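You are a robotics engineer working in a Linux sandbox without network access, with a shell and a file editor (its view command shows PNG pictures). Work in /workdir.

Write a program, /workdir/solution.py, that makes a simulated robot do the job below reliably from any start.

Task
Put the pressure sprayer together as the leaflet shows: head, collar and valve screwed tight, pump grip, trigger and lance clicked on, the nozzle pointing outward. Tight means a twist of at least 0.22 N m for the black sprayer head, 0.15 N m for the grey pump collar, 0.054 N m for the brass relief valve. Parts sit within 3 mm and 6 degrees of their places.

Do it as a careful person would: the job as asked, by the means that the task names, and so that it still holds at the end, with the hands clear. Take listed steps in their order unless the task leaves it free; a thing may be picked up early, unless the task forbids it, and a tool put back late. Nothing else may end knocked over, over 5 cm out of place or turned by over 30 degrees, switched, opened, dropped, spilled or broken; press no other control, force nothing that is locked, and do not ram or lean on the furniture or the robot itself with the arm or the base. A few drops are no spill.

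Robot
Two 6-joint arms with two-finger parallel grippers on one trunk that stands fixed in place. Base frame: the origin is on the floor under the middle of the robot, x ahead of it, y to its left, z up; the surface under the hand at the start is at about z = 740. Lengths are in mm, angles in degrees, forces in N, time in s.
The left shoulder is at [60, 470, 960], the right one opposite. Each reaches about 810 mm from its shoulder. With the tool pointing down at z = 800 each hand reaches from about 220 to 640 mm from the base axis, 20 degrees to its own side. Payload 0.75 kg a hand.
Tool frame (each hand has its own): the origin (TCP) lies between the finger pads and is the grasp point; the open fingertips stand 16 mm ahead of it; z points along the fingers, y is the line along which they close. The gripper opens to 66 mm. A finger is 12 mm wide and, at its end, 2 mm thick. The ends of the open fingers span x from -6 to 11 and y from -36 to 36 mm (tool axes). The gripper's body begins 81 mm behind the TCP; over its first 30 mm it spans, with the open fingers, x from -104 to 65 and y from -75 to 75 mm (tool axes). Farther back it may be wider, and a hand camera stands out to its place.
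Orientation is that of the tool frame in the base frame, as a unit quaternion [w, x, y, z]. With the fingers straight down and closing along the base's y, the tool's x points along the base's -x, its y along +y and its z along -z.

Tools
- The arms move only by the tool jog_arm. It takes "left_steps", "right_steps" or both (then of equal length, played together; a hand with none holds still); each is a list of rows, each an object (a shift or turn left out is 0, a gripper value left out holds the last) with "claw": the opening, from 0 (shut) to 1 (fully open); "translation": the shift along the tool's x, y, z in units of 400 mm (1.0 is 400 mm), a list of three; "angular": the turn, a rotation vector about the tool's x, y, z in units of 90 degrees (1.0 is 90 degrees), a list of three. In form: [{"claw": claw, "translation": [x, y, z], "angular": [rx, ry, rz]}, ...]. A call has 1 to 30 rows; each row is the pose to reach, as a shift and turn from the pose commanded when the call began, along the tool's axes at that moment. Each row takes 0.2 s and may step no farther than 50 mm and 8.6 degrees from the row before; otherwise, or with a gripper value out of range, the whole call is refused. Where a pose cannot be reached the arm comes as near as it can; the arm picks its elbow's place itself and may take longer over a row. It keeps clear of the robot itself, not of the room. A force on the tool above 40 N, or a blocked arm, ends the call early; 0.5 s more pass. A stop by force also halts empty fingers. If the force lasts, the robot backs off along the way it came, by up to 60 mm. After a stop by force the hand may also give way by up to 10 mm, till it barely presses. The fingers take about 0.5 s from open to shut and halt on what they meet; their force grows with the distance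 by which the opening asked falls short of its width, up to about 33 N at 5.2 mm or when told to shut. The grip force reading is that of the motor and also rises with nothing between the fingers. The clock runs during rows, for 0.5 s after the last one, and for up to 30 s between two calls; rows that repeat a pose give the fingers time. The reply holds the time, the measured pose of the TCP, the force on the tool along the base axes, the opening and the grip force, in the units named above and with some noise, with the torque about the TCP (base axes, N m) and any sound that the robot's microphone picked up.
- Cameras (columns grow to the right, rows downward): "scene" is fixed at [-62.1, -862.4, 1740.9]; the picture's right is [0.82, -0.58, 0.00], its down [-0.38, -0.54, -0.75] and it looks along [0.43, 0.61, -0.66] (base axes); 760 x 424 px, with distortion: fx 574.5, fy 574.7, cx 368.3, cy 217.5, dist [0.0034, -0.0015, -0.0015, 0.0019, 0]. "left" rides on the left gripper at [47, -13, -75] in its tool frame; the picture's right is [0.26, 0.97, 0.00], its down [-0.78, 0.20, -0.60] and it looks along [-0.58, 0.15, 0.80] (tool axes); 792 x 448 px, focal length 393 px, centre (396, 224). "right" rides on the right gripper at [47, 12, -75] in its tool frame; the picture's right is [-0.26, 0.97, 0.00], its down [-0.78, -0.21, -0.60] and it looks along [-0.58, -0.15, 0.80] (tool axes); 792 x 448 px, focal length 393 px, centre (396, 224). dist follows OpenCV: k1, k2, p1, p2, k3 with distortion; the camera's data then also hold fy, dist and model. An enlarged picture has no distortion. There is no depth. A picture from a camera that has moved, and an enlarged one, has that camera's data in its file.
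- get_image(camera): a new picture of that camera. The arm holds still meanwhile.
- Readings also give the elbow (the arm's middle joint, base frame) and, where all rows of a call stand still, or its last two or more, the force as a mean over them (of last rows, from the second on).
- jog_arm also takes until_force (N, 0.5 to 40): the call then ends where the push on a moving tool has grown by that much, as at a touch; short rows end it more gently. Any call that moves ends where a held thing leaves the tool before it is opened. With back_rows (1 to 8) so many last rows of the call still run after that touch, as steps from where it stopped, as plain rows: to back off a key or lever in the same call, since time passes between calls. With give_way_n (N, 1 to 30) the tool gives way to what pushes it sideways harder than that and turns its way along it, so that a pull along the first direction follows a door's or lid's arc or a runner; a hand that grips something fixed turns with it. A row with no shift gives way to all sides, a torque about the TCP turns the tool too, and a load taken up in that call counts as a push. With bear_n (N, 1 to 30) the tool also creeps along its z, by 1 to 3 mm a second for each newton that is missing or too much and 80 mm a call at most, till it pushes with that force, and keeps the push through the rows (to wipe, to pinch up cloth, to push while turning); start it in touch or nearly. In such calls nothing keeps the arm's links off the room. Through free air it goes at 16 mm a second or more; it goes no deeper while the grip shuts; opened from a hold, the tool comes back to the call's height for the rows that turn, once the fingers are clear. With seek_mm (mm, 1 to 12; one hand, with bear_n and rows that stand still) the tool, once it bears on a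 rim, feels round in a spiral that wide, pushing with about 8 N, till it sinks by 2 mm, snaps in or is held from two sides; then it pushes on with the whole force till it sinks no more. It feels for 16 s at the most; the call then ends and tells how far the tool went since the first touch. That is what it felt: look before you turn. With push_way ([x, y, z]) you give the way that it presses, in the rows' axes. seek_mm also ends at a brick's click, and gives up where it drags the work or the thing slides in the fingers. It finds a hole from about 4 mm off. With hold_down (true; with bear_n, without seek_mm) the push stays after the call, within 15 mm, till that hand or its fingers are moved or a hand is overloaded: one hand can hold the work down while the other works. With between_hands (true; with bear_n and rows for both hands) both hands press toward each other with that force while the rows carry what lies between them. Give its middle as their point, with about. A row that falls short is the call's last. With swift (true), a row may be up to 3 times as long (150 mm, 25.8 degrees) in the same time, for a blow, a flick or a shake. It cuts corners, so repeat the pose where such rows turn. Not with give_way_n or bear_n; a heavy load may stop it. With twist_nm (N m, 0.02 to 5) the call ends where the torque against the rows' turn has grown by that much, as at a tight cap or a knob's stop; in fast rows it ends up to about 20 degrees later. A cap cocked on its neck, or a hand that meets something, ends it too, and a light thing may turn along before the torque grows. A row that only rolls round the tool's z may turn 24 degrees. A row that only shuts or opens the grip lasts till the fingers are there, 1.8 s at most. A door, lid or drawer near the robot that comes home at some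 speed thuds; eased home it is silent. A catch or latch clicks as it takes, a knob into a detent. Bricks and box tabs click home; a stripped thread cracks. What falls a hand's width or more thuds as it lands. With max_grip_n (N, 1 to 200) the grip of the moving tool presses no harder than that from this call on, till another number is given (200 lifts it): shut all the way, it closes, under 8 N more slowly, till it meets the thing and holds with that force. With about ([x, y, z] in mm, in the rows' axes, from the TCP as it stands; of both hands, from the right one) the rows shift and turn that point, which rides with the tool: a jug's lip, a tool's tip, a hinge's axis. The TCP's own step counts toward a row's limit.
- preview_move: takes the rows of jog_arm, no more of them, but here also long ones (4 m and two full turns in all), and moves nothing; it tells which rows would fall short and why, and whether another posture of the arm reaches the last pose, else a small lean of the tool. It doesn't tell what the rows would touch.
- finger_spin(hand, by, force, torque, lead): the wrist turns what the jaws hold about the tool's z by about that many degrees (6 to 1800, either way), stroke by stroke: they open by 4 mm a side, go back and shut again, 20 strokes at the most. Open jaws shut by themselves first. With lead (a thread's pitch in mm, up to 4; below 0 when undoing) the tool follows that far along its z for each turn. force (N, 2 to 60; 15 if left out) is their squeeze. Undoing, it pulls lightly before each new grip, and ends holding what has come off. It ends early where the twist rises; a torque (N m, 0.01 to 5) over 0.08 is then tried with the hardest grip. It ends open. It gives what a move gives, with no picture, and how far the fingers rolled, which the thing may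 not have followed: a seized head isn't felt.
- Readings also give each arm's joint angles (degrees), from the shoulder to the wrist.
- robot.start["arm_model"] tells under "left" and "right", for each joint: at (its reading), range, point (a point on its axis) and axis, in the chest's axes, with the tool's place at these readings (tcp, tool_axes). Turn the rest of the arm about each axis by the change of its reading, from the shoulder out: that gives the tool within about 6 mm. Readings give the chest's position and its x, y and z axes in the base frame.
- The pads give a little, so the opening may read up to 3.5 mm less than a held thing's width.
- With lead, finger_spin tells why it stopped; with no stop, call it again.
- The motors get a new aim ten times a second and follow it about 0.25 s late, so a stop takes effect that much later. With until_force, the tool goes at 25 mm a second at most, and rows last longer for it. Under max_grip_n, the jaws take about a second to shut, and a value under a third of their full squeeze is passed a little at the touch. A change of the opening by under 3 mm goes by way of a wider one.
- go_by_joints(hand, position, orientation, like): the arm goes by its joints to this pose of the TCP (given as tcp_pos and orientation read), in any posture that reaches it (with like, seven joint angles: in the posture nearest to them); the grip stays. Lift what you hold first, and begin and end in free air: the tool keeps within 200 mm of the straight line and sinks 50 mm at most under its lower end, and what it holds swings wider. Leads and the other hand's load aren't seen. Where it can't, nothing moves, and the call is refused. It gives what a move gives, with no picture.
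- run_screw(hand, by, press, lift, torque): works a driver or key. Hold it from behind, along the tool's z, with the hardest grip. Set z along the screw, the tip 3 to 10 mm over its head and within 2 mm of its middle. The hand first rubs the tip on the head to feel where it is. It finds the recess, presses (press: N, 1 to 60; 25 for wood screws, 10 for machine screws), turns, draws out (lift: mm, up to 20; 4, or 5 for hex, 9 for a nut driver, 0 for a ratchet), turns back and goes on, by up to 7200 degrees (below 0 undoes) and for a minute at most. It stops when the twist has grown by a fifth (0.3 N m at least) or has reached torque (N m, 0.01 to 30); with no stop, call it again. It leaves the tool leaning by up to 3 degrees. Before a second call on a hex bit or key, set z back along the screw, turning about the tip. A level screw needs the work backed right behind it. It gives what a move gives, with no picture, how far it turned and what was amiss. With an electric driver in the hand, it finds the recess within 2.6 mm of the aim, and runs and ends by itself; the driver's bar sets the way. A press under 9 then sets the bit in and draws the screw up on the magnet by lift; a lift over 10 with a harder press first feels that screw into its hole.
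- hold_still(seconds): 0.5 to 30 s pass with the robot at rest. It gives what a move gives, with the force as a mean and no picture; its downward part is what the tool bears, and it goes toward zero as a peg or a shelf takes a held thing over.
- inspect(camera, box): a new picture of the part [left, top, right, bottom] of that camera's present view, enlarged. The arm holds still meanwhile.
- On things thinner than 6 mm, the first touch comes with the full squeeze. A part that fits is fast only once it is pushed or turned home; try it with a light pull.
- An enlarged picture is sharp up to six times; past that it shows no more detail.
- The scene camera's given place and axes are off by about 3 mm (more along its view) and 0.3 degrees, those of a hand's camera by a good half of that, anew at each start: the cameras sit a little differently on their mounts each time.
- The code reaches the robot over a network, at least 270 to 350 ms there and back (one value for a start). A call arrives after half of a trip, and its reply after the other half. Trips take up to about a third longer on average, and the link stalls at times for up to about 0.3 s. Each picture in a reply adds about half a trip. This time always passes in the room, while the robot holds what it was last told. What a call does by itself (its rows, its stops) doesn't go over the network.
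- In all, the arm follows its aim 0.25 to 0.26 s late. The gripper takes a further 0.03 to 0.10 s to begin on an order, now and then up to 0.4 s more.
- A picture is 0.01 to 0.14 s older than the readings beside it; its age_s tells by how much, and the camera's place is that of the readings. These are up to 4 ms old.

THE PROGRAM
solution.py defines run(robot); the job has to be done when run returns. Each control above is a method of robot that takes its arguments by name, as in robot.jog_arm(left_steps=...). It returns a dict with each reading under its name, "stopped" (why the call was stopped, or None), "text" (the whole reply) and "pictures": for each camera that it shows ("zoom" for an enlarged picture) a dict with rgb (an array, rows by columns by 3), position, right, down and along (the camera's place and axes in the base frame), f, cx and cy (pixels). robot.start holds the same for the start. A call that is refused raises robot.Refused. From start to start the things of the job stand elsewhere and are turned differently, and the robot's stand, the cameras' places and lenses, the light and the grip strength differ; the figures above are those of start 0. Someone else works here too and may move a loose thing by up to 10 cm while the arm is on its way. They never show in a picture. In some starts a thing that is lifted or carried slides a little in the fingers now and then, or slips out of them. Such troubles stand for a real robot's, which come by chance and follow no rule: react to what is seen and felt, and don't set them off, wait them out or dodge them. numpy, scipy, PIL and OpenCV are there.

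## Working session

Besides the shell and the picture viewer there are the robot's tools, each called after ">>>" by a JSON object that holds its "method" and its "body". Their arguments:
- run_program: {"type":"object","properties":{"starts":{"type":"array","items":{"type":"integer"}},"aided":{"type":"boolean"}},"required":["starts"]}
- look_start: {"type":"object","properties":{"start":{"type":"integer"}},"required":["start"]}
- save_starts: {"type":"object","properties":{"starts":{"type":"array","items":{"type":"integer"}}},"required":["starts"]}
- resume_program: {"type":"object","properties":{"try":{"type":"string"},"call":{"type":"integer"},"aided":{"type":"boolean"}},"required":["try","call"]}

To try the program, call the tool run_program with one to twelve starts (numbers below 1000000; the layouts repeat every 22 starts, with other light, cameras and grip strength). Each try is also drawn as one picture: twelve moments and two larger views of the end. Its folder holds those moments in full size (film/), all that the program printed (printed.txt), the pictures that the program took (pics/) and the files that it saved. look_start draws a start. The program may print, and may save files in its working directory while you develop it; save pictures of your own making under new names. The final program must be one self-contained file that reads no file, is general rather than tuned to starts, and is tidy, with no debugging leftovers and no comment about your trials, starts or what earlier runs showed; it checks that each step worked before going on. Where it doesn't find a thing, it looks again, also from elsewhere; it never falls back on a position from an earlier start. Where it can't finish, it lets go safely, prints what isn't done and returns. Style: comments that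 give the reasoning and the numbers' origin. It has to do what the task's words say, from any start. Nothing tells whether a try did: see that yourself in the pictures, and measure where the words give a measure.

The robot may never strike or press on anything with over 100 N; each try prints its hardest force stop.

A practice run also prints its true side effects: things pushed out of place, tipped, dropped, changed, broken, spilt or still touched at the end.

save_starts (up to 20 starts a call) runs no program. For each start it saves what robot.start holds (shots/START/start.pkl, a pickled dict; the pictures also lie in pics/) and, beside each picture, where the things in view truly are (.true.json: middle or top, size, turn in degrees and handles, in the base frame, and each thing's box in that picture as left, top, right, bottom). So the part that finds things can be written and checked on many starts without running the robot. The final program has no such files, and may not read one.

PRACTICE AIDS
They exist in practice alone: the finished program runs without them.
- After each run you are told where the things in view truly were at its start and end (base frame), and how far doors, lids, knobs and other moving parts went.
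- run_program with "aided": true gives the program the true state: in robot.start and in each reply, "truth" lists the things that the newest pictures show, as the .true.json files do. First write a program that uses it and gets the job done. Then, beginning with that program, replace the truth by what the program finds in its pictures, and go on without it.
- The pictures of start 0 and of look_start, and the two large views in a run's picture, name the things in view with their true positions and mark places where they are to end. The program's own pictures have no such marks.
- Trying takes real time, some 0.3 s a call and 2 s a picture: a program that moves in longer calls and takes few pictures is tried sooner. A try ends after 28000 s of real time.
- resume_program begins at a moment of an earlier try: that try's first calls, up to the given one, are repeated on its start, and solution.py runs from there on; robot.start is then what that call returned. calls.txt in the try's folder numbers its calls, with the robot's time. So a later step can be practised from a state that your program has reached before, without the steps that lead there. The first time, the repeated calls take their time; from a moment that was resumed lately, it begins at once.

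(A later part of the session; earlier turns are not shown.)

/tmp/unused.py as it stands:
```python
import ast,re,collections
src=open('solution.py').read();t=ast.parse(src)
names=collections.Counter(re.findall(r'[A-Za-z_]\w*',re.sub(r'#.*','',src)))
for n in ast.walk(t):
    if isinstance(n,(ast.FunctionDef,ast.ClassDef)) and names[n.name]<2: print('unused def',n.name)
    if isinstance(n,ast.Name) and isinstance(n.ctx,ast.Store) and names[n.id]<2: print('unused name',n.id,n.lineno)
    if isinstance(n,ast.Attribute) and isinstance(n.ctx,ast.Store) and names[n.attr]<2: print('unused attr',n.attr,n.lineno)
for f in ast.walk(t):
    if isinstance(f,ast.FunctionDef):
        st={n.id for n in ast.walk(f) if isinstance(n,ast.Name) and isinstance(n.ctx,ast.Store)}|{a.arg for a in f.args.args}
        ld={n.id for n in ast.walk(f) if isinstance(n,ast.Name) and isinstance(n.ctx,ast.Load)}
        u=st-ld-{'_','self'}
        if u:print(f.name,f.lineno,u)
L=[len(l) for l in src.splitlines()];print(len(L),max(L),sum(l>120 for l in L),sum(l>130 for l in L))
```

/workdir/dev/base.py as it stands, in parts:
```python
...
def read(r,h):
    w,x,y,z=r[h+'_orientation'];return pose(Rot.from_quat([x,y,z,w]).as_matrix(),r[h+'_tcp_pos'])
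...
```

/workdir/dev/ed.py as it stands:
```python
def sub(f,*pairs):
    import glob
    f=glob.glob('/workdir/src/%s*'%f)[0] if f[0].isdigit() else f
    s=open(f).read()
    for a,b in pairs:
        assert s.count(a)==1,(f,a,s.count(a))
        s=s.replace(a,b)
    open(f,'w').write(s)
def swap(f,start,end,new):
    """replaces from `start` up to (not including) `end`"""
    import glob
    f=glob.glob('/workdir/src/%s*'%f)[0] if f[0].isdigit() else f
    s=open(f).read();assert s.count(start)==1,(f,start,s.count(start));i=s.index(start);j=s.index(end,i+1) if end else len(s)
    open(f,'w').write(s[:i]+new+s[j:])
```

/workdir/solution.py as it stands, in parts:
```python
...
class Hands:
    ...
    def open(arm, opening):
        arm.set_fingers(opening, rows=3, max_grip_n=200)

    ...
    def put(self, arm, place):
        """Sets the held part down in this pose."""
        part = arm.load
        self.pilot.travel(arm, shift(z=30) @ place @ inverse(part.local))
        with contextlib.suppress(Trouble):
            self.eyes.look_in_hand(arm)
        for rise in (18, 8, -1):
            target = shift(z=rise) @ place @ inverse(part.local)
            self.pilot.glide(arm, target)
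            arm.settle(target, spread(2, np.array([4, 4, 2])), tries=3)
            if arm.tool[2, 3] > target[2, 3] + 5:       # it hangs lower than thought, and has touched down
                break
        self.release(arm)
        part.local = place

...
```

```bash
cd /workdir && grep -h "tries=3" runs/0[45]*/out.txt | awk '{for(i=1;i<=NF;i++) if($i=="->") print $(i+1), $0}' | sort -rn | head -8; grep -h "tries=3" runs/0[45]*/out.txt | wc -l
```

```text
8.85 [90 p2552 2597s] ...settle(R tries=3) -> 8.85 miss[-3.2 -1.1 -8.2] 1.1deg 
5.18 [1398 p3598 2252s] ...settle(R tries=3) -> 5.18 miss[-1.2 -3.5 -3.6] 0.7deg 
4.80 [131 p474 240s] ...settle(L tries=3) -> 4.80 miss[-1.  -1.7  4.4] 0.6deg 
4.30 [75 p498 156s] .settle(L tries=3) -> 4.30 miss[ 0.3  0.7 -4.2] 0.4deg 
4.26 [74 p485 148s] .settle(R tries=3) -> 4.26 miss[0.3 1.9 3.8] 0.5deg 
4.21 [1085 p2777 1784s] ...settle(R tries=3) -> 4.21 miss[-0.8 -1.7 -3.8] 0.6deg 
4.04 [98 p433 185s] .settle(L tries=3) -> 4.04 miss[ 1.3 -1.9  3.3] 0.7deg 
3.79 [69 p399 144s] .settle(R tries=3) -> 3.79  
193
```

```bash
cd /workdir && cat > /tmp/e1.py <<'EOF'
from ed import *
sub('75',
("for rise in (18, 8, -1):", "for rise in (16, 7, -1):"),
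("target[2, 3] + 5:       # it hangs", "target[2, 3] + 6:       # it hangs"))
EOF
./py /tmp/e1.py && ./build && python3 /tmp/unused.py && python3 -c "import ast;ast.parse(open('solution.py').read())" && cp solution.py cache/solution_057.py && tail -12 solution.py && md5sum solution.py
```

```text
hides 285 {'eye'}
surface 288 {'step'}
edges 291 {'eye'}
2881 120 0 0
                    self.pilot.park(arm)


def run(robot):
    job = Job(robot)
    try:
        job.run()
        print("The sprayer is put together.")
    except Exception as reason:     # whatever it was, the hands must not be left holding a part
        missing = [name for name in STEPS if job.world.parts[name] not in job.sprayer.fitted]
        print(f"Stopped, because {reason}. Not done: {', '.join(missing)}.")
    job.finish()
d471a9ae8ed7b829315ba4a190bc4f1f  solution.py
```

>>> {"method": "run_program", "body": {"starts": [254,256,258,260,261,263,264,266,268,270,271,273]}}

```text
start 254: the program ran to its end; ended at 1717 s after 983 calls; force stops 0; side effects: none; picture: runs/057_start254/film.png
truly, at the start (base frame, mm): teal sprayer flask middle [386.0, 118.0, 822.0], turned -64.0 degrees; white strainer tube middle [634.0, -107.0, 797.0], turned -65.0 degrees; red neck seal middle [473.0, 271.0, 759.0], turned -90.0 degrees; brass pump barrel middle [654.0, 307.0, 808.0], turned -130.0 degrees; piston rod middle [474.0, -89.0, 820.0], turned -90.0 degrees; black sprayer head middle [708.0, 178.0, 780.0], turned 117.0 degrees; grey pump collar middle [476.0, -344.0, 758.0], turned -127.0 degrees; yellow pump grip middle [560.0, -121.0, 764.0], turned 77.0 degrees; brass relief valve middle [670.0, -254.0, 761.0], turned -122.0 degrees; red thumb trigger middle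 [474.0, -172.0, 760.0], turned -111.0 degrees; brass spray lance middle [585.0, -284.0, 789.0], turned -90.0 degrees; sprayer kit board middle [564.0, 41.0, 776.0], turned -90.0 degrees
truly, at the end (base frame, mm): teal sprayer flask middle [288.0, -71.0, 815.0], turned 134.0 degrees; red neck seal middle [289.0, -71.0, 895.0], turned -82.0 degrees; brass pump barrel middle [288.0, -71.0, 882.0], turned 55.0 degrees; piston rod middle [287.0, -71.0, 898.0], turned 157.0 degrees; black sprayer head middle [280.0, -88.0, 907.0], turned 65.0 degrees; grey pump collar middle [288.0, -71.0, 937.0], turned -78.0 degrees; yellow pump grip middle [287.0, -71.0, 969.0], turned 53.0 degrees; brass relief valve middle [271.0, -108.0, 925.0], turned -160.0 degrees; red thumb trigger middle [259.0, -135.0, 924.0], turned -134.0 degrees; brass spray lance middle [316.0, -11.0, 945.0], turned 65.0 degrees
The sprayer is put together.

start 256: the program ran to its end; ended at 1618 s after 937 calls; force stops 0; side effects: none; picture: runs/057_start256/film.png
truly, at the start (base frame, mm): teal sprayer flask middle [515.0, -8.0, 824.0], turned -90.0 degrees; white strainer tube middle [592.0, 178.0, 797.0], turned 37.0 degrees; red neck seal middle [471.0, 222.0, 759.0], turned -90.0 degrees; brass pump barrel middle [708.0, 162.0, 808.0], turned 112.0 degrees; piston rod middle [469.0, -138.0, 820.0], turned -90.0 degrees; black sprayer head middle [632.0, 11.0, 780.0], turned 69.0 degrees; grey pump collar middle [461.0, -366.0, 758.0], turned 53.0 degrees; yellow pump grip middle [580.0, -179.0, 764.0], turned -88.0 degrees; brass relief valve middle [403.0, 22.0, 761.0], turned -17.0 degrees; red thumb trigger middle [671.0, -190.0, 760.0], turned 141.0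 degrees; brass spray lance middle [578.0, -334.0, 789.0], turned -90.0 degrees; sprayer kit board middle [560.0, -8.0, 776.0], turned -90.0 degrees
truly, at the end (base frame, mm): teal sprayer flask middle [283.0, -97.0, 815.0], turned -17.0 degrees; white strainer tube middle [283.0, -97.0, 853.0], turned 172.0 degrees; red neck seal middle [283.0, -97.0, 895.0], turned -169.0 degrees; brass pump barrel middle [283.0, -98.0, 882.0], turned -35.0 degrees; piston rod middle [283.0, -98.0, 898.0], turned 163.0 degrees; black sprayer head middle [275.0, -113.0, 907.0], turned 64.0 degrees; grey pump collar middle [283.0, -97.0, 937.0], turned 106.0 degrees; yellow pump grip middle [283.0, -98.0, 969.0], turned -160.0 degrees; brass spray lance middle [312.0, -38.0, 945.0], turned 64.0 degrees
The sprayer is put together.

start 258: the program ran to its end; ended at 1898 s after 1067 calls; force stops 0; side effects: none; picture: runs/057_start258/film.png
truly, at the start (base frame, mm): teal sprayer flask middle [533.0, 43.0, 824.0], turned -78.0 degrees; white strainer tube middle [653.0, 12.0, 797.0], turned 110.0 degrees; red neck seal middle [470.0, 170.0, 759.0], turned -90.0 degrees; brass pump barrel middle [539.0, 163.0, 808.0], turned -20.0 degrees; piston rod middle [470.0, -190.0, 820.0], turned -90.0 degrees; black sprayer head middle [584.0, 331.0, 780.0], turned -134.0 degrees; grey pump collar middle [640.0, -98.0, 758.0], turned 178.0 degrees; yellow pump grip middle [310.0, -290.0, 755.0], turned -156.0 degrees; brass relief valve middle [424.0, -119.0, 761.0], turned -25.0 degrees; red thumb trigger middle [628.0, -170.0, 760.0], turned 178.0 degrees; brass spray lance middle [580.0, -385.0, 789.0], turned -90.0 degrees; sprayer kit board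 middle [560.0, -60.0, 776.0], turned -90.0 degrees
truly, at the end (base frame, mm): teal sprayer flask middle [238.0, -30.0, 815.0], turned 76.0 degrees; white strainer tube middle [239.0, -30.0, 853.0], turned 159.0 degrees; red neck seal middle [238.0, -31.0, 895.0], turned -165.0 degrees; brass pump barrel middle [238.0, -30.0, 882.0], turned 153.0 degrees; black sprayer head middle [255.0, -36.0, 907.0], turned 158.0 degrees; grey pump collar middle [238.0, -30.0, 937.0], turned -113.0 degrees; yellow pump grip middle [238.0, -30.0, 969.0], turned 61.0 degrees; brass relief valve middle [275.0, -45.0, 925.0], turned -106.0 degrees; red thumb trigger middle [303.0, -56.0, 924.0], turned -115.0 degrees; brass spray lance middle [177.0, -5.0, 945.0], turned 158.0 degrees
valve: the sprayer is not where it stood
The sprayer is put together.

start 260: the program ran to its end; ended at 1958 s after 1098 calls; force stops 0; side effects: none; picture: runs/057_start260/film.png
truly, at the start (base frame, mm): teal sprayer flask middle [520.0, 57.0, 824.0], turned 7.0 degrees; white strainer tube middle [417.0, 349.0, 797.0], turned 7.0 degrees; red neck seal middle [472.0, 203.0, 759.0], turned -91.0 degrees; brass pump barrel middle [653.0, 38.0, 808.0], turned -47.0 degrees; piston rod middle [467.0, -157.0, 820.0], turned -91.0 degrees; black sprayer head middle [707.0, 191.0, 780.0], turned 157.0 degrees; grey pump collar middle [390.0, -61.0, 755.0], turned 98.0 degrees; yellow pump grip middle [677.0, -139.0, 764.0], turned -66.0 degrees; brass relief valve middle [408.0, -184.0, 761.0], turned 119.0 degrees; red thumb trigger middle [665.0, -363.0, 760.0], turned -112.0 degrees; brass spray lance middle [574.0, -353.0, 789.0], turned -91.0 degrees;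 sprayer kit board middle [559.0, -28.0, 776.0], turned -91.0 degrees
truly, at the end (base frame, mm): teal sprayer flask middle [282.0, 58.0, 815.0], turned 21.0 degrees; white strainer tube middle [282.0, 57.0, 853.0], turned -71.0 degrees; red neck seal middle [282.0, 57.0, 895.0], turned 62.0 degrees; brass pump barrel middle [282.0, 57.0, 882.0], turned 73.0 degrees; piston rod middle [282.0, 57.0, 898.0], turned -34.0 degrees; black sprayer head middle [281.0, 76.0, 907.0], turned -87.0 degrees; grey pump collar middle [282.0, 58.0, 937.0], turned -90.0 degrees; yellow pump grip middle [282.0, 57.0, 969.0], turned 100.0 degrees; brass relief valve middle [280.0, 98.0, 925.0], turned -104.0 degrees; brass spray lance middle [285.0, -8.0, 945.0], turned -87.0 degrees
lance: the lance is not to be seen in the fingers
lance: the lance is not to be seen in the fingers
lance: the lance is not to be seen in the fingers
lance: the left arm was stopped in row 1 (right hand): the held thing left the tool; the commanded pose is now the measured one
The sprayer is put together.

start 261: the program ran to its end; ended at 1737 s after 957 calls; force stops 0; side effects: none; picture: runs/057_start261/film.png
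truly, at the start (base frame, mm): teal sprayer flask middle [368.0, -190.0, 820.0], turned -41.0 degrees; white strainer tube middle [408.0, 93.0, 797.0], turned -144.0 degrees; red neck seal middle [474.0, 184.0, 759.0], turned -90.0 degrees; brass pump barrel middle [665.0, 41.0, 808.0], turned -53.0 degrees; piston rod middle [473.0, -176.0, 820.0], turned -90.0 degrees; black sprayer head middle [614.0, 234.0, 780.0], turned -119.0 degrees; grey pump collar middle [393.0, -79.0, 755.0], turned 170.0 degrees; yellow pump grip middle [647.0, -240.0, 764.0], turned 153.0 degrees; brass relief valve middle [601.0, -135.0, 761.0], turned -177.0 degrees; red thumb trigger middle [439.0, -384.0, 760.0], turned 90.0 degrees; brass spray lance middle [583.0, -371.0, 789.0], turned -90.0 degrees; sprayer kit board middle [563.0, -46.0, 776.0], turned -90.0 degrees
truly, at the end (base frame, mm): teal sprayer flask middle [296.0, 24.0, 815.0], turned -171.0 degrees; red neck seal middle [296.0, 24.0, 895.0], turned -127.0 degrees; brass pump barrel middle [296.0, 24.0, 882.0], turned -107.0 degrees; piston rod middle [296.0, 24.0, 898.0], turned -56.0 degrees; black sprayer head middle [292.0, 42.0, 907.0], turned -77.0 degrees; grey pump collar middle [296.0, 24.0, 937.0], turned -86.0 degrees; yellow pump grip middle [296.0, 24.0, 969.0], turned -73.0 degrees; brass relief valve middle [287.0, 63.0, 925.0], turned 77.0 degrees; red thumb trigger middle [280.0, 93.0, 924.0], turned -65.0 degrees; brass spray lance middle [311.0, -40.0, 945.0], turned -77.0 degrees
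The sprayer is put together.

start 263: the program ran to its end; ended at 1770 s after 972 calls; force stops 0; side effects: none; picture: runs/057_start263/film.png
truly, at the start (base frame, mm): teal sprayer flask middle [633.0, 311.0, 824.0], turned 101.0 degrees; white strainer tube middle [471.0, 352.0, 797.0], turned -31.0 degrees; red neck seal middle [520.0, 270.0, 759.0], turned -90.0 degrees; brass pump barrel middle [493.0, 446.0, 808.0], turned -48.0 degrees; piston rod middle [520.0, -90.0, 820.0], turned -90.0 degrees; black sprayer head middle [703.0, 95.0, 780.0], turned -122.0 degrees; grey pump collar middle [440.0, -151.0, 755.0], turned -176.0 degrees; yellow pump grip middle [467.0, -40.0, 764.0], turned -24.0 degrees; brass relief valve middle [481.0, 93.0, 761.0], turned 67.0 degrees; red thumb trigger middle [714.0, -306.0, 760.0], turned -32.0 degrees; brass spray lance middle [630.0, -285.0, 789.0], turned -90.0 degrees; sprayer kit board middle [610.0, 40.0, 776.0], turned -90.0 degrees
truly, at the end (base frame, mm): teal sprayer flask middle [312.0, 76.0, 815.0], turned 14.0 degrees; white strainer tube middle [311.0, 77.0, 853.0], turned 2.0 degrees; red neck seal middle [311.0, 77.0, 895.0], turned 8.0 degrees; brass pump barrel middle [312.0, 77.0, 882.0], turned -6.0 degrees; piston rod middle [312.0, 77.0, 898.0], turned 107.0 degrees; black sprayer head middle [313.0, 94.0, 907.0], turned -95.0 degrees; grey pump collar middle [312.0, 76.0, 937.0], turned -104.0 degrees; yellow pump grip middle [312.0, 77.0, 969.0], turned -45.0 degrees; brass relief valve middle [315.0, 116.0, 925.0], turned 3.0 degrees; red thumb trigger middle [318.0, 146.0, 924.0], turned -111.0 degrees; brass spray lance middle [307.0, 10.0, 945.0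], turned -94.0 degrees
The sprayer is put together.

start 264: the program ran to its end; ended at 1816 s after 1082 calls; force stops 0; side effects: none; picture: runs/057_start264/film.png
truly, at the start (base frame, mm): teal sprayer flask middle [446.0, 37.0, 824.0], turned -162.0 degrees; white strainer tube middle [355.0, -130.0, 759.0], turned 61.0 degrees; red neck seal middle [471.0, 232.0, 759.0], turned -90.0 degrees; brass pump barrel middle [686.0, 148.0, 808.0], turned -175.0 degrees; piston rod middle [474.0, -128.0, 820.0], turned -90.0 degrees; black sprayer head middle [527.0, 416.0, 780.0], turned 173.0 degrees; grey pump collar middle [672.0, -152.0, 758.0], turned -77.0 degrees; yellow pump grip middle [541.0, -71.0, 764.0], turned 121.0 degrees; brass relief valve middle [519.0, -231.0, 761.0], turned 78.0 degrees; red thumb trigger middle [418.0, -300.0, 760.0], turned -129.0 degrees; brass spray lance middle [585.0, -322.0, 789.0], turned -90.0 degrees; sprayer kit board middle [563.0, 3.0, 776.0], turned -90.0 degrees
truly, at the end (base frame, mm): teal sprayer flask middle [291.0, 36.0, 815.0], turned -156.0 degrees; white strainer tube middle [291.0, 37.0, 853.0], turned -67.0 degrees; red neck seal middle [292.0, 37.0, 895.0], turned -118.0 degrees; brass pump barrel middle [292.0, 37.0, 882.0], turned 122.0 degrees; piston rod middle [292.0, 37.0, 898.0], turned -73.0 degrees; black sprayer head middle [289.0, 54.0, 907.0], turned -81.0 degrees; grey pump collar middle [291.0, 36.0, 937.0], turned 159.0 degrees; yellow pump grip middle [292.0, 37.0, 969.0], turned -160.0 degrees; brass spray lance middle [301.0, -29.0, 945.0], turned -82.0 degrees
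The sprayer is put together.

start 266: the program ran to its end; ended at 1936 s after 1095 calls; force stops 0; side effects: none; picture: runs/057_start266/film.png
truly, at the start (base frame, mm): teal sprayer flask middle [469.0, -71.0, 824.0], turned -17.0 degrees; white strainer tube middle [461.0, 357.0, 797.0], turned 133.0 degrees; red neck seal middle [470.0, 170.0, 759.0], turned -90.0 degrees; brass pump barrel middle [675.0, 143.0, 808.0], turned -137.0 degrees; piston rod middle [470.0, -190.0, 820.0], turned -90.0 degrees; black sprayer head middle [637.0, -30.0, 780.0], turned 22.0 degrees; grey pump collar middle [544.0, -200.0, 758.0], turned 161.0 degrees; yellow pump grip middle [493.0, -331.0, 764.0], turned 78.0 degrees; brass relief valve middle [377.0, -14.0, 752.0], turned 40.0 degrees; red thumb trigger middle [516.0, -407.0, 760.0], turned 115.0 degrees; brass spray lance middle [580.0, -385.0, 789.0], turned -90.0 degrees; sprayer kit board middle [560.0, -60.0, 776.0], turned -90.0 degrees
truly, at the end (base frame, mm): teal sprayer flask middle [283.0, 86.0, 815.0], turned 94.0 degrees; white strainer tube middle [283.0, 87.0, 853.0], turned 168.0 degrees; red neck seal middle [283.0, 86.0, 895.0], turned -158.0 degrees; brass pump barrel middle [284.0, 87.0, 882.0], turned -42.0 degrees; piston rod middle [284.0, 87.0, 898.0], turned 146.0 degrees; black sprayer head middle [285.0, 104.0, 907.0], turned -95.0 degrees; grey pump collar middle [283.0, 86.0, 937.0], turned -157.0 degrees; yellow pump grip middle [284.0, 87.0, 969.0], turned 26.0 degrees; red thumb trigger middle [290.0, 156.0, 924.0], turned 63.0 degrees; brass spray lance middle [277.0, 21.0, 945.0], turned -96.0 degrees
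The sprayer is put together.

start 268: the program ran to its end; ended at 1558 s after 884 calls; force stops 0; side effects: none; picture: runs/057_start268/film.png
truly, at the start (base frame, mm): teal sprayer flask middle [498.0, 153.0, 824.0], turned 62.0 degrees; white strainer tube middle [314.0, 152.0, 788.0], turned -94.0 degrees; red neck seal middle [470.0, 270.0, 759.0], turned -90.0 degrees; brass pump barrel middle [526.0, 403.0, 808.0], turned -56.0 degrees; piston rod middle [470.0, -90.0, 820.0], turned -90.0 degrees; black sprayer head middle [613.0, 1.0, 780.0], turned 144.0 degrees; grey pump collar middle [396.0, -318.0, 756.0], turned 64.0 degrees; yellow pump grip middle [644.0, -242.0, 764.0], turned -109.0 degrees; brass relief valve middle [417.0, -144.0, 761.0], turned 24.0 degrees; red thumb trigger middle [480.0, -311.0, 760.0], turned 166.0 degrees; brass spray lance middle [580.0, -285.0, 789.0], turned -90.0 degrees; sprayer kit board middle [560.0, 40.0, 776.0], turned -90.0 degrees
truly, at the end (base frame, mm): teal sprayer flask middle [282.0, -76.0, 815.0], turned -125.0 degrees; white strainer tube middle [282.0, -77.0, 853.0], turned 79.0 degrees; red neck seal middle [282.0, -77.0, 895.0], turned 153.0 degrees; brass pump barrel middle [282.0, -76.0, 882.0], turned 168.0 degrees; piston rod middle [282.0, -76.0, 898.0], turned 143.0 degrees; black sprayer head middle [281.0, -94.0, 907.0], turned 87.0 degrees; grey pump collar middle [282.0, -76.0, 937.0], turned 16.0 degrees; yellow pump grip middle [282.0, -76.0, 969.0], turned -63.0 degrees; brass relief valve middle [280.0, -116.0, 925.0], turned -24.0 degrees; red thumb trigger middle [278.0, -146.0, 924.0], turned 180.0 degrees; brass spray lance middle [286.0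, -10.0, 945.0], turned 86.0 degrees
The sprayer is put together.

start 270: the program ran to its end; ended at 1758 s after 967 calls; force stops 0; side effects: none; picture: runs/057_start270/film.png
truly, at the start (base frame, mm): teal sprayer flask middle [615.0, 98.0, 824.0], turned 95.0 degrees; white strainer tube middle [673.0, 235.0, 797.0], turned 100.0 degrees; red neck seal middle [470.0, 270.0, 759.0], turned -90.0 degrees; brass pump barrel middle [509.0, 136.0, 808.0], turned 177.0 degrees; piston rod middle [470.0, -90.0, 820.0], turned -90.0 degrees; black sprayer head middle [379.0, 155.0, 776.0], turned 95.0 degrees; grey pump collar middle [657.0, -125.0, 758.0], turned 60.0 degrees; yellow pump grip middle [652.0, -297.0, 764.0], turned 98.0 degrees; brass relief valve middle [510.0, -103.0, 761.0], turned 16.0 degrees; red thumb trigger middle [374.0, 27.0, 751.0], turned -85.0 degrees; brass spray lance middle [580.0, -285.0, 789.0], turned -90.0 degrees; sprayer kit board middle [560.0, 40.0, 776.0], turned -90.0 degrees
truly, at the end (base frame, mm): teal sprayer flask middle [267.0, -86.0, 815.0], turned -40.0 degrees; white strainer tube middle [268.0, -86.0, 853.0], turned -86.0 degrees; red neck seal middle [268.0, -86.0, 895.0], turned -99.0 degrees; brass pump barrel middle [267.0, -85.0, 882.0], turned 61.0 degrees; piston rod middle [267.0, -86.0, 898.0], turned -139.0 degrees; black sprayer head middle [280.0, -73.0, 907.0], turned -136.0 degrees; grey pump collar middle [267.0, -86.0, 937.0], turned -177.0 degrees; yellow pump grip middle [267.0, -86.0, 970.0], turned 54.0 degrees; brass relief valve middle [296.0, -58.0, 925.0], turned -145.0 degrees; red thumb trigger middle [317.0, -37.0, 924.0], turned -73.0 degrees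; brass spray lance middle [220.0, -132.0, 945.0], turned -135.0 degrees
The sprayer is put together.

start 271: the program ran to its end; ended at 1735 s after 1053 calls; force stops 0; side effects: none; picture: runs/057_start271/film.png
truly, at the start (base frame, mm): teal sprayer flask middle [456.0, 69.0, 824.0], turned 70.0 degrees; white strainer tube middle [431.0, 409.0, 797.0], turned 111.0 degrees; red neck seal middle [452.0, 260.0, 759.0], turned -88.0 degrees; brass pump barrel middle [534.0, 430.0, 808.0], turned 94.0 degrees; piston rod middle [462.0, -100.0, 820.0], turned -88.0 degrees; black sprayer head middle [628.0, 132.0, 780.0], turned 178.0 degrees; grey pump collar middle [429.0, -40.0, 758.0], turned -92.0 degrees; yellow pump grip middle [672.0, -76.0, 764.0], turned -59.0 degrees; brass relief valve middle [609.0, -241.0, 761.0], turned 179.0 degrees; red thumb trigger middle [617.0, -110.0, 760.0], turned -43.0 degrees; brass spray lance middle [577.0, -292.0, 789.0], turned -88.0 degrees; sprayer kit board middle [548.0, 33.0, 776.0], turned -88.0 degrees
truly, at the end (base frame, mm): teal sprayer flask middle [269.0, -15.0, 815.0], turned 122.0 degrees; white strainer tube middle [269.0, -15.0, 853.0], turned 144.0 degrees; red neck seal middle [269.0, -15.0, 895.0], turned -132.0 degrees; brass pump barrel middle [268.0, -15.0, 882.0], turned 39.0 degrees; piston rod middle [269.0, -15.0, 898.0], turned -175.0 degrees; black sprayer head middle [287.0, -12.0, 907.0], turned -171.0 degrees; grey pump collar middle [269.0, -15.0, 937.0], turned 39.0 degrees; yellow pump grip middle [269.0, -15.0, 970.0], turned -21.0 degrees; brass relief valve middle [308.0, -9.0, 925.0], turned 157.0 degrees; red thumb trigger middle [338.0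, -4.0, 924.0], turned 24.0 degrees; brass spray lance middle [204.0, -25.0, 945.0], turned -169.0 degrees
The sprayer is put together.

start 273: the program ran to its end; ended at 1739 s after 1056 calls; force stops 0; side effects: none; picture: runs/057_start273/film.png
truly, at the start (base frame, mm): teal sprayer flask middle [379.0, -27.0, 822.0], turned 57.0 degrees; white strainer tube middle [531.0, -166.0, 797.0], turned -112.0 degrees; red neck seal middle [470.0, 170.0, 759.0], turned -90.0 degrees; brass pump barrel middle [539.0, 153.0, 808.0], turned 92.0 degrees; piston rod middle [470.0, -190.0, 820.0], turned -90.0 degrees; black sprayer head middle [541.0, 316.0, 780.0], turned 11.0 degrees; grey pump collar middle [499.0, -357.0, 758.0], turned -159.0 degrees; yellow pump grip middle [408.0, -371.0, 764.0], turned -175.0 degrees; brass relief valve middle [686.0, -164.0, 761.0], turned 146.0 degrees; red thumb trigger middle [693.0, -97.0, 760.0], turned 176.0 degrees; brass spray lance middle [580.0, -385.0, 789.0], turned -90.0 degrees; sprayer kit board middle [560.0, -60.0, 776.0], turned -90.0 degrees
truly, at the end (base frame, mm): teal sprayer flask middle [302.0, -51.0, 815.0], turned 148.0 degrees; white strainer tube middle [302.0, -51.0, 853.0], turned -153.0 degrees; red neck seal middle [302.0, -52.0, 895.0], turned -14.0 degrees; brass pump barrel middle [302.0, -51.0, 882.0], turned 114.0 degrees; piston rod middle [302.0, -51.0, 898.0], turned -29.0 degrees; black sprayer head middle [303.0, -69.0, 907.0], turned 96.0 degrees; grey pump collar middle [302.0, -51.0, 937.0], turned 70.0 degrees; yellow pump grip middle [302.0, -51.0, 969.0], turned 122.0 degrees; brass relief valve middle [305.0, -91.0, 925.0], turned 167.0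 degrees; red thumb trigger middle [308.0, -120.0, 924.0], turned -134.0 degrees; brass spray lance middle [295.0, 15.0, 945.0], turned 95.0 degrees
The sprayer is put together.
```

```bash
cd /workdir && grep -H "" runs/057*/printed.txt
```

```text
runs/057_start254/printed.txt:The sprayer is put together.
runs/057_start256/printed.txt:The sprayer is put together.
runs/057_start258/printed.txt:valve: the sprayer is not where it stood
runs/057_start258/printed.txt:The sprayer is put together.
runs/057_start260/printed.txt:lance: the lance is not to be seen in the fingers
runs/057_start260/printed.txt:lance: the lance is not to be seen in the fingers
runs/057_start260/printed.txt:lance: the lance is not to be seen in the fingers
runs/057_start260/printed.txt:lance: the left arm was stopped in row 1 (right hand): the held thing left the tool; the commanded pose is now the measured one
runs/057_start260/printed.txt:The sprayer is put together.
runs/057_start261/printed.txt:The sprayer is put together.
runs/057_start263/printed.txt:The sprayer is put together.
runs/057_start264/printed.txt:The sprayer is put together.
runs/057_start266/printed.txt:The sprayer is put together.
runs/057_start268/printed.txt:The sprayer is put together.
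runs/057_start270/printed.txt:The sprayer is put together.
runs/057_start271/printed.txt:The sprayer is put together.
runs/057_start273/printed.txt:The sprayer is put together.
```

```bash
cd /workdir; ls runs/057_start260 runs/057_start260/film; ls runs/057_start260/pics | grep png | tail -70 | tr '\n' ' '; echo; tail -125 runs/057_start260/calls.txt | cut -c1-150
```

```text
runs/057_start260:
calls.txt
film
film.png
pics
printed.txt
solution.py

runs/057_start260/film:
00_0s.png
01_45s.png
02_83s.png
03_188s.png
04_314s.png
05_447s.png
06_691s.png
07_902s.png
08_1120s.png
09_1379s.png
10_1623s.png
11_1958s.png
706_zoom.png 707_zoom.png 717_zoom.png 718_zoom.png 719_zoom.png 720_zoom.png 729_zoom.png 730_zoom.png 731_zoom.png 732_zoom.png 741_zoom.png 742_zoom.png 743_zoom.png 744_zoom.png 770_zoom.png 771_zoom.png 772_zoom.png 773_zoom.png 779_zoom.png 780_zoom.png 781_zoom.png 782_zoom.png 810_zoom.png 811_zoom.png 812_zoom.png 813_zoom.png 822_zoom.png 823_zoom.png 824_zoom.png 825_zoom.png 852_zoom.png 853_zoom.png 854_zoom.png 855_zoom.png 857_zoom.png 858_zoom.png 860_zoom.png 862_zoom.png 869_zoom.png 874_zoom.png 875_zoom.png 876_zoom.png 877_zoom.png 879_zoom.png 880_zoom.png 888_zoom.png 889_zoom.png 898_zoom.png 899_zoom.png 900_zoom.png 901_zoom.png 909_zoom.png 910_zoom.png 927_zoom.png 928_zoom.png 940_zoom.png 941_zoom.png 949_zoom.png 950_zoom.png 961_zoom.png 962_zoom.png 965_zoom.png 968_zoom.png 976_zoom.png 980_zoom.png 981_zoom.png 989_zoom.png 990_zoom.png 992_zoom.png 993_zoom.png 
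974 1738.5 s inspect
975 1743.7 s jog_arm
976 1744.1 s inspect
977 1747.5 s jog_arm
978 1747.8 s inspect
979 1753.1 s jog_arm
980 1753.5 s inspect
981 1755.5 s jog_arm
982 1756.7 s jog_arm
983 1758.1 s jog_arm
984 1759.3 s jog_arm
985 1759.7 s inspect
986 1761.5 s jog_arm
987 1762.8 s jog_arm
988 1764.0 s jog_arm
989 1765.2 s jog_arm
990 1766.4 s jog_arm
991 1767.6 s jog_arm
992 1768.7 s jog_arm
993 1770.2 s jog_arm
994 1771.8 s jog_arm
995 1773.8 s jog_arm
996 1774.3 s inspect
997 1778.0 s jog_arm
998 1780.3 s hold_still
999 1781.6 s jog_arm
1000 1783.0 s jog_arm
1001 1784.1 s go_by_joints
1002 1785.2 s jog_arm
1003 1786.8 s jog_arm
1004 1788.8 s jog_arm
1005 1789.8 s go_by_joints
1006 1792.0 s jog_arm
1007 1792.4 s inspect
1008 1795.8 s jog_arm
1009 1796.3 s inspect
1010 1798.6 s jog_arm
1011 1799.0 s get_image
1012 1802.4 s jog_arm
1013 1802.7 s get_image
1014 1803.2 s inspect
1015 1808.9 s jog_arm
1016 1809.2 s inspect
1017 1812.7 s jog_arm
1018 1813.0 s inspect
1019 1839.7 s jog_arm
1020 1840.1 s inspect
1021 1842.1 s jog_arm
1022 1843.4 s jog_arm
1023 1844.6 s jog_arm
1024 1845.1 s inspect
1025 1846.9 s jog_arm
1026 1848.3 s jog_arm
1027 1849.3 s jog_arm
1028 1850.6 s jog_arm
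1029 1851.6 s jog_arm
1030 1852.8 s jog_arm
1031 1854.1 s jog_arm
1032 1855.3 s jog_arm
1033 1856.3 s jog_arm
1034 1857.6 s jog_arm
1035 1858.6 s jog_arm
1036 1859.8 s jog_arm
1037 1861.4 s jog_arm
1038 1863.5 s jog_arm
1039 1863.8 s inspect
1040 1873.9 s jog_arm
1041 1876.9 s jog_arm
1042 1879.9 s jog_arm
1043 1880.2 s inspect
1044 1880.7 s inspect
1045 1881.3 s inspect
1046 1881.8 s inspect
1047 1884.1 s jog_arm
1048 1884.4 s inspect
1049 1884.9 s inspect
1050 1886.9 s jog_arm
1051 1888.1 s jog_arm
1052 1889.4 s jog_arm
1053 1890.7 s jog_arm
1054 1891.9 s jog_arm
1055 1893.1 s jog_arm
1056 1894.5 s jog_arm
1057 1895.8 s jog_arm
1058 1897.0 s jog_arm
1059 1897.3 s inspect
1060 1897.8 s inspect
1061 1899.2 s jog_arm
1062 1900.7 s jog_arm
1063 1901.0 s inspect
1064 1901.5 s inspect
1065 1909.2 s jog_arm
1066 1909.5 s inspect
1067 1911.4 s jog_arm
1068 1912.7 s jog_arm
1069 1913.9 s jog_arm
1070 1915.2 s jog_arm
1071 1916.4 s jog_arm
1072 1917.8 s jog_arm
1073 1919.0 s jog_arm
1074 1920.2 s jog_arm
1075 1921.5 s jog_arm
1076 1922.7 s jog_arm
1077 1923.9 s jog_arm
1078 1925.1 s jog_arm
1079 1926.3 s jog_arm
1080 1927.6 s jog_arm
1081 1927.9 s inspect
1082 1928.3 s inspect
1083 1930.1 s jog_arm
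1084 1931.7 s jog_arm
1085 1933.3 s jog_arm
1086 1935.0 s jog_arm
1087 1936.7 s jog_arm
1088 1938.2 s jog_arm
1089 1940.2 s jog_arm
1090 1940.6 s inspect
1091 1941.0 s inspect
1092 1941.7 s inspect
1093 1942.1 s inspect
1094 1944.1 s jog_arm
1095 1945.1 s jog_arm
1096 1949.5 s jog_arm
1097 1956.5 s jog_arm
1098 1957.9 s jog_arm
```

View /workdir/runs/057_start260/film.png

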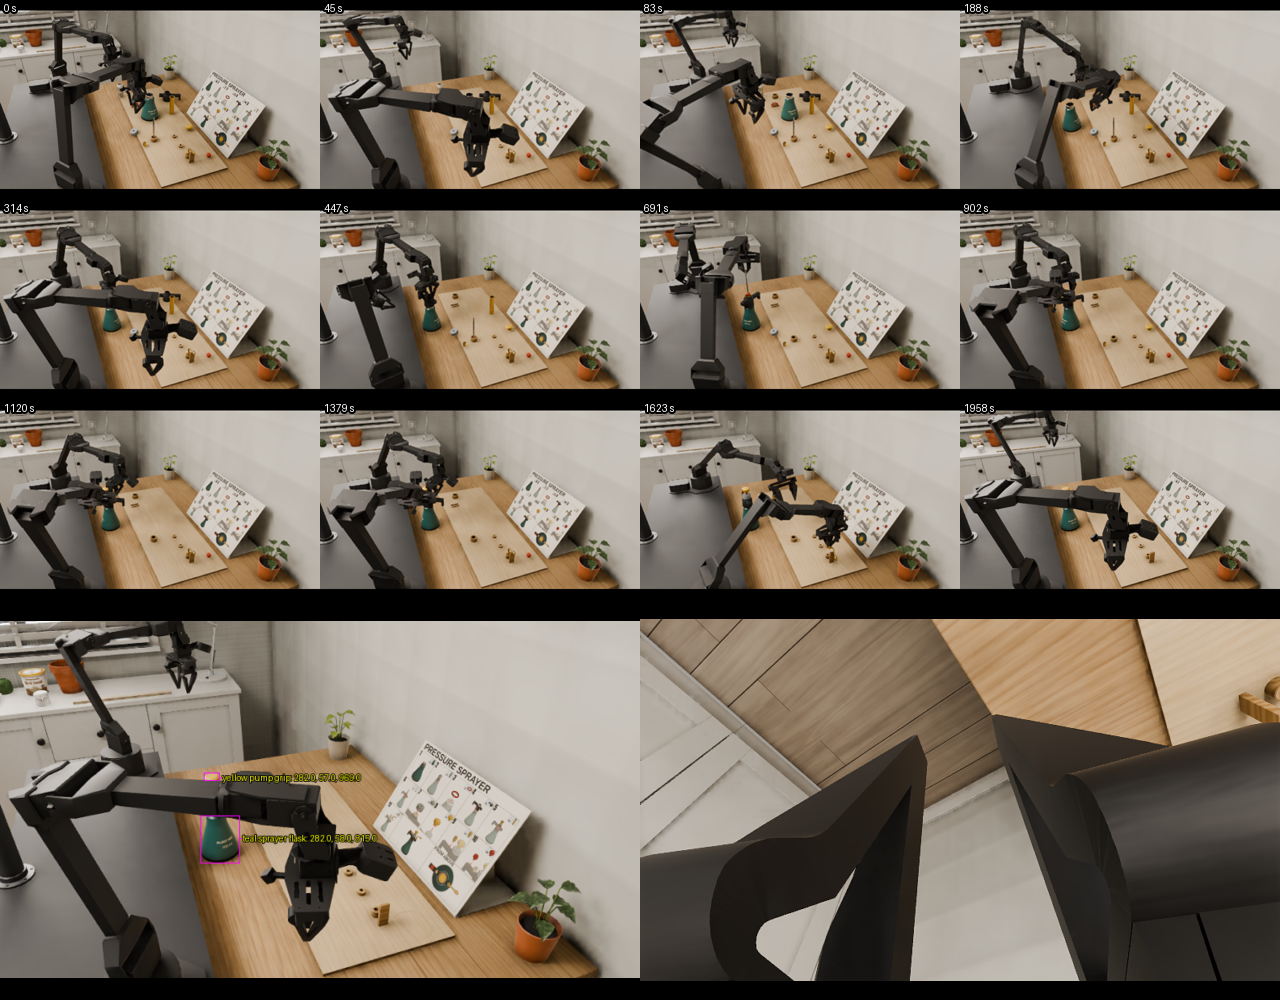

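```bash
cd /workdir && ls runs/057_start260/pics | grep png | sort -n | tail -62 | tr '\n' ' '; echo; grep -n "hold_still" runs/057_start260/calls.txt; ./py dev/mont.py 6 264 $(ls runs/057_start260/pics/*.png | awk -F/ '{print $NF, $0}' | sort -n | tail -56 | head -42 | cut -d' ' -f2)
```

```text
910_zoom.png 927_zoom.png 928_zoom.png 940_zoom.png 941_zoom.png 949_zoom.png 950_zoom.png 961_zoom.png 962_zoom.png 965_zoom.png 968_zoom.png 976_zoom.png 980_zoom.png 981_zoom.png 989_zoom.png 990_zoom.png 992_zoom.png 993_zoom.png 1001_zoom.png 1002_zoom.png 1004_zoom.png 1005_zoom.png 1013_zoom.png 1015_zoom.png 1017_zoom.png 1018_zoom.png 1028_zoom.png 1031_right.png 1033_right.png 1034_zoom.png 1036_zoom.png 1038_zoom.png 1040_zoom.png 1045_zoom.png 1056_zoom.png 1067_zoom.png 1069_zoom.png 1071_right.png 1073_right.png 1074_zoom.png 1077_zoom.png 1079_zoom.png 1081_zoom.png 1085_zoom.png 1100_zoom.png 1104_zoom.png 1105_zoom.png 1106_zoom.png 1107_zoom.png 1109_zoom.png 1110_zoom.png 1120_zoom.png 1121_zoom.png 1125_zoom.png 1126_zoom.png 1128_zoom.png 1143_zoom.png 1144_zoom.png 1152_zoom.png 1153_zoom.png 1154_zoom.png 1155_zoom.png 
923:923 1633.0 s hold_still
935:935 1658.9 s hold_still
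947:947 1684.6 s hold_still
998:998 1780.3 s hold_still
```

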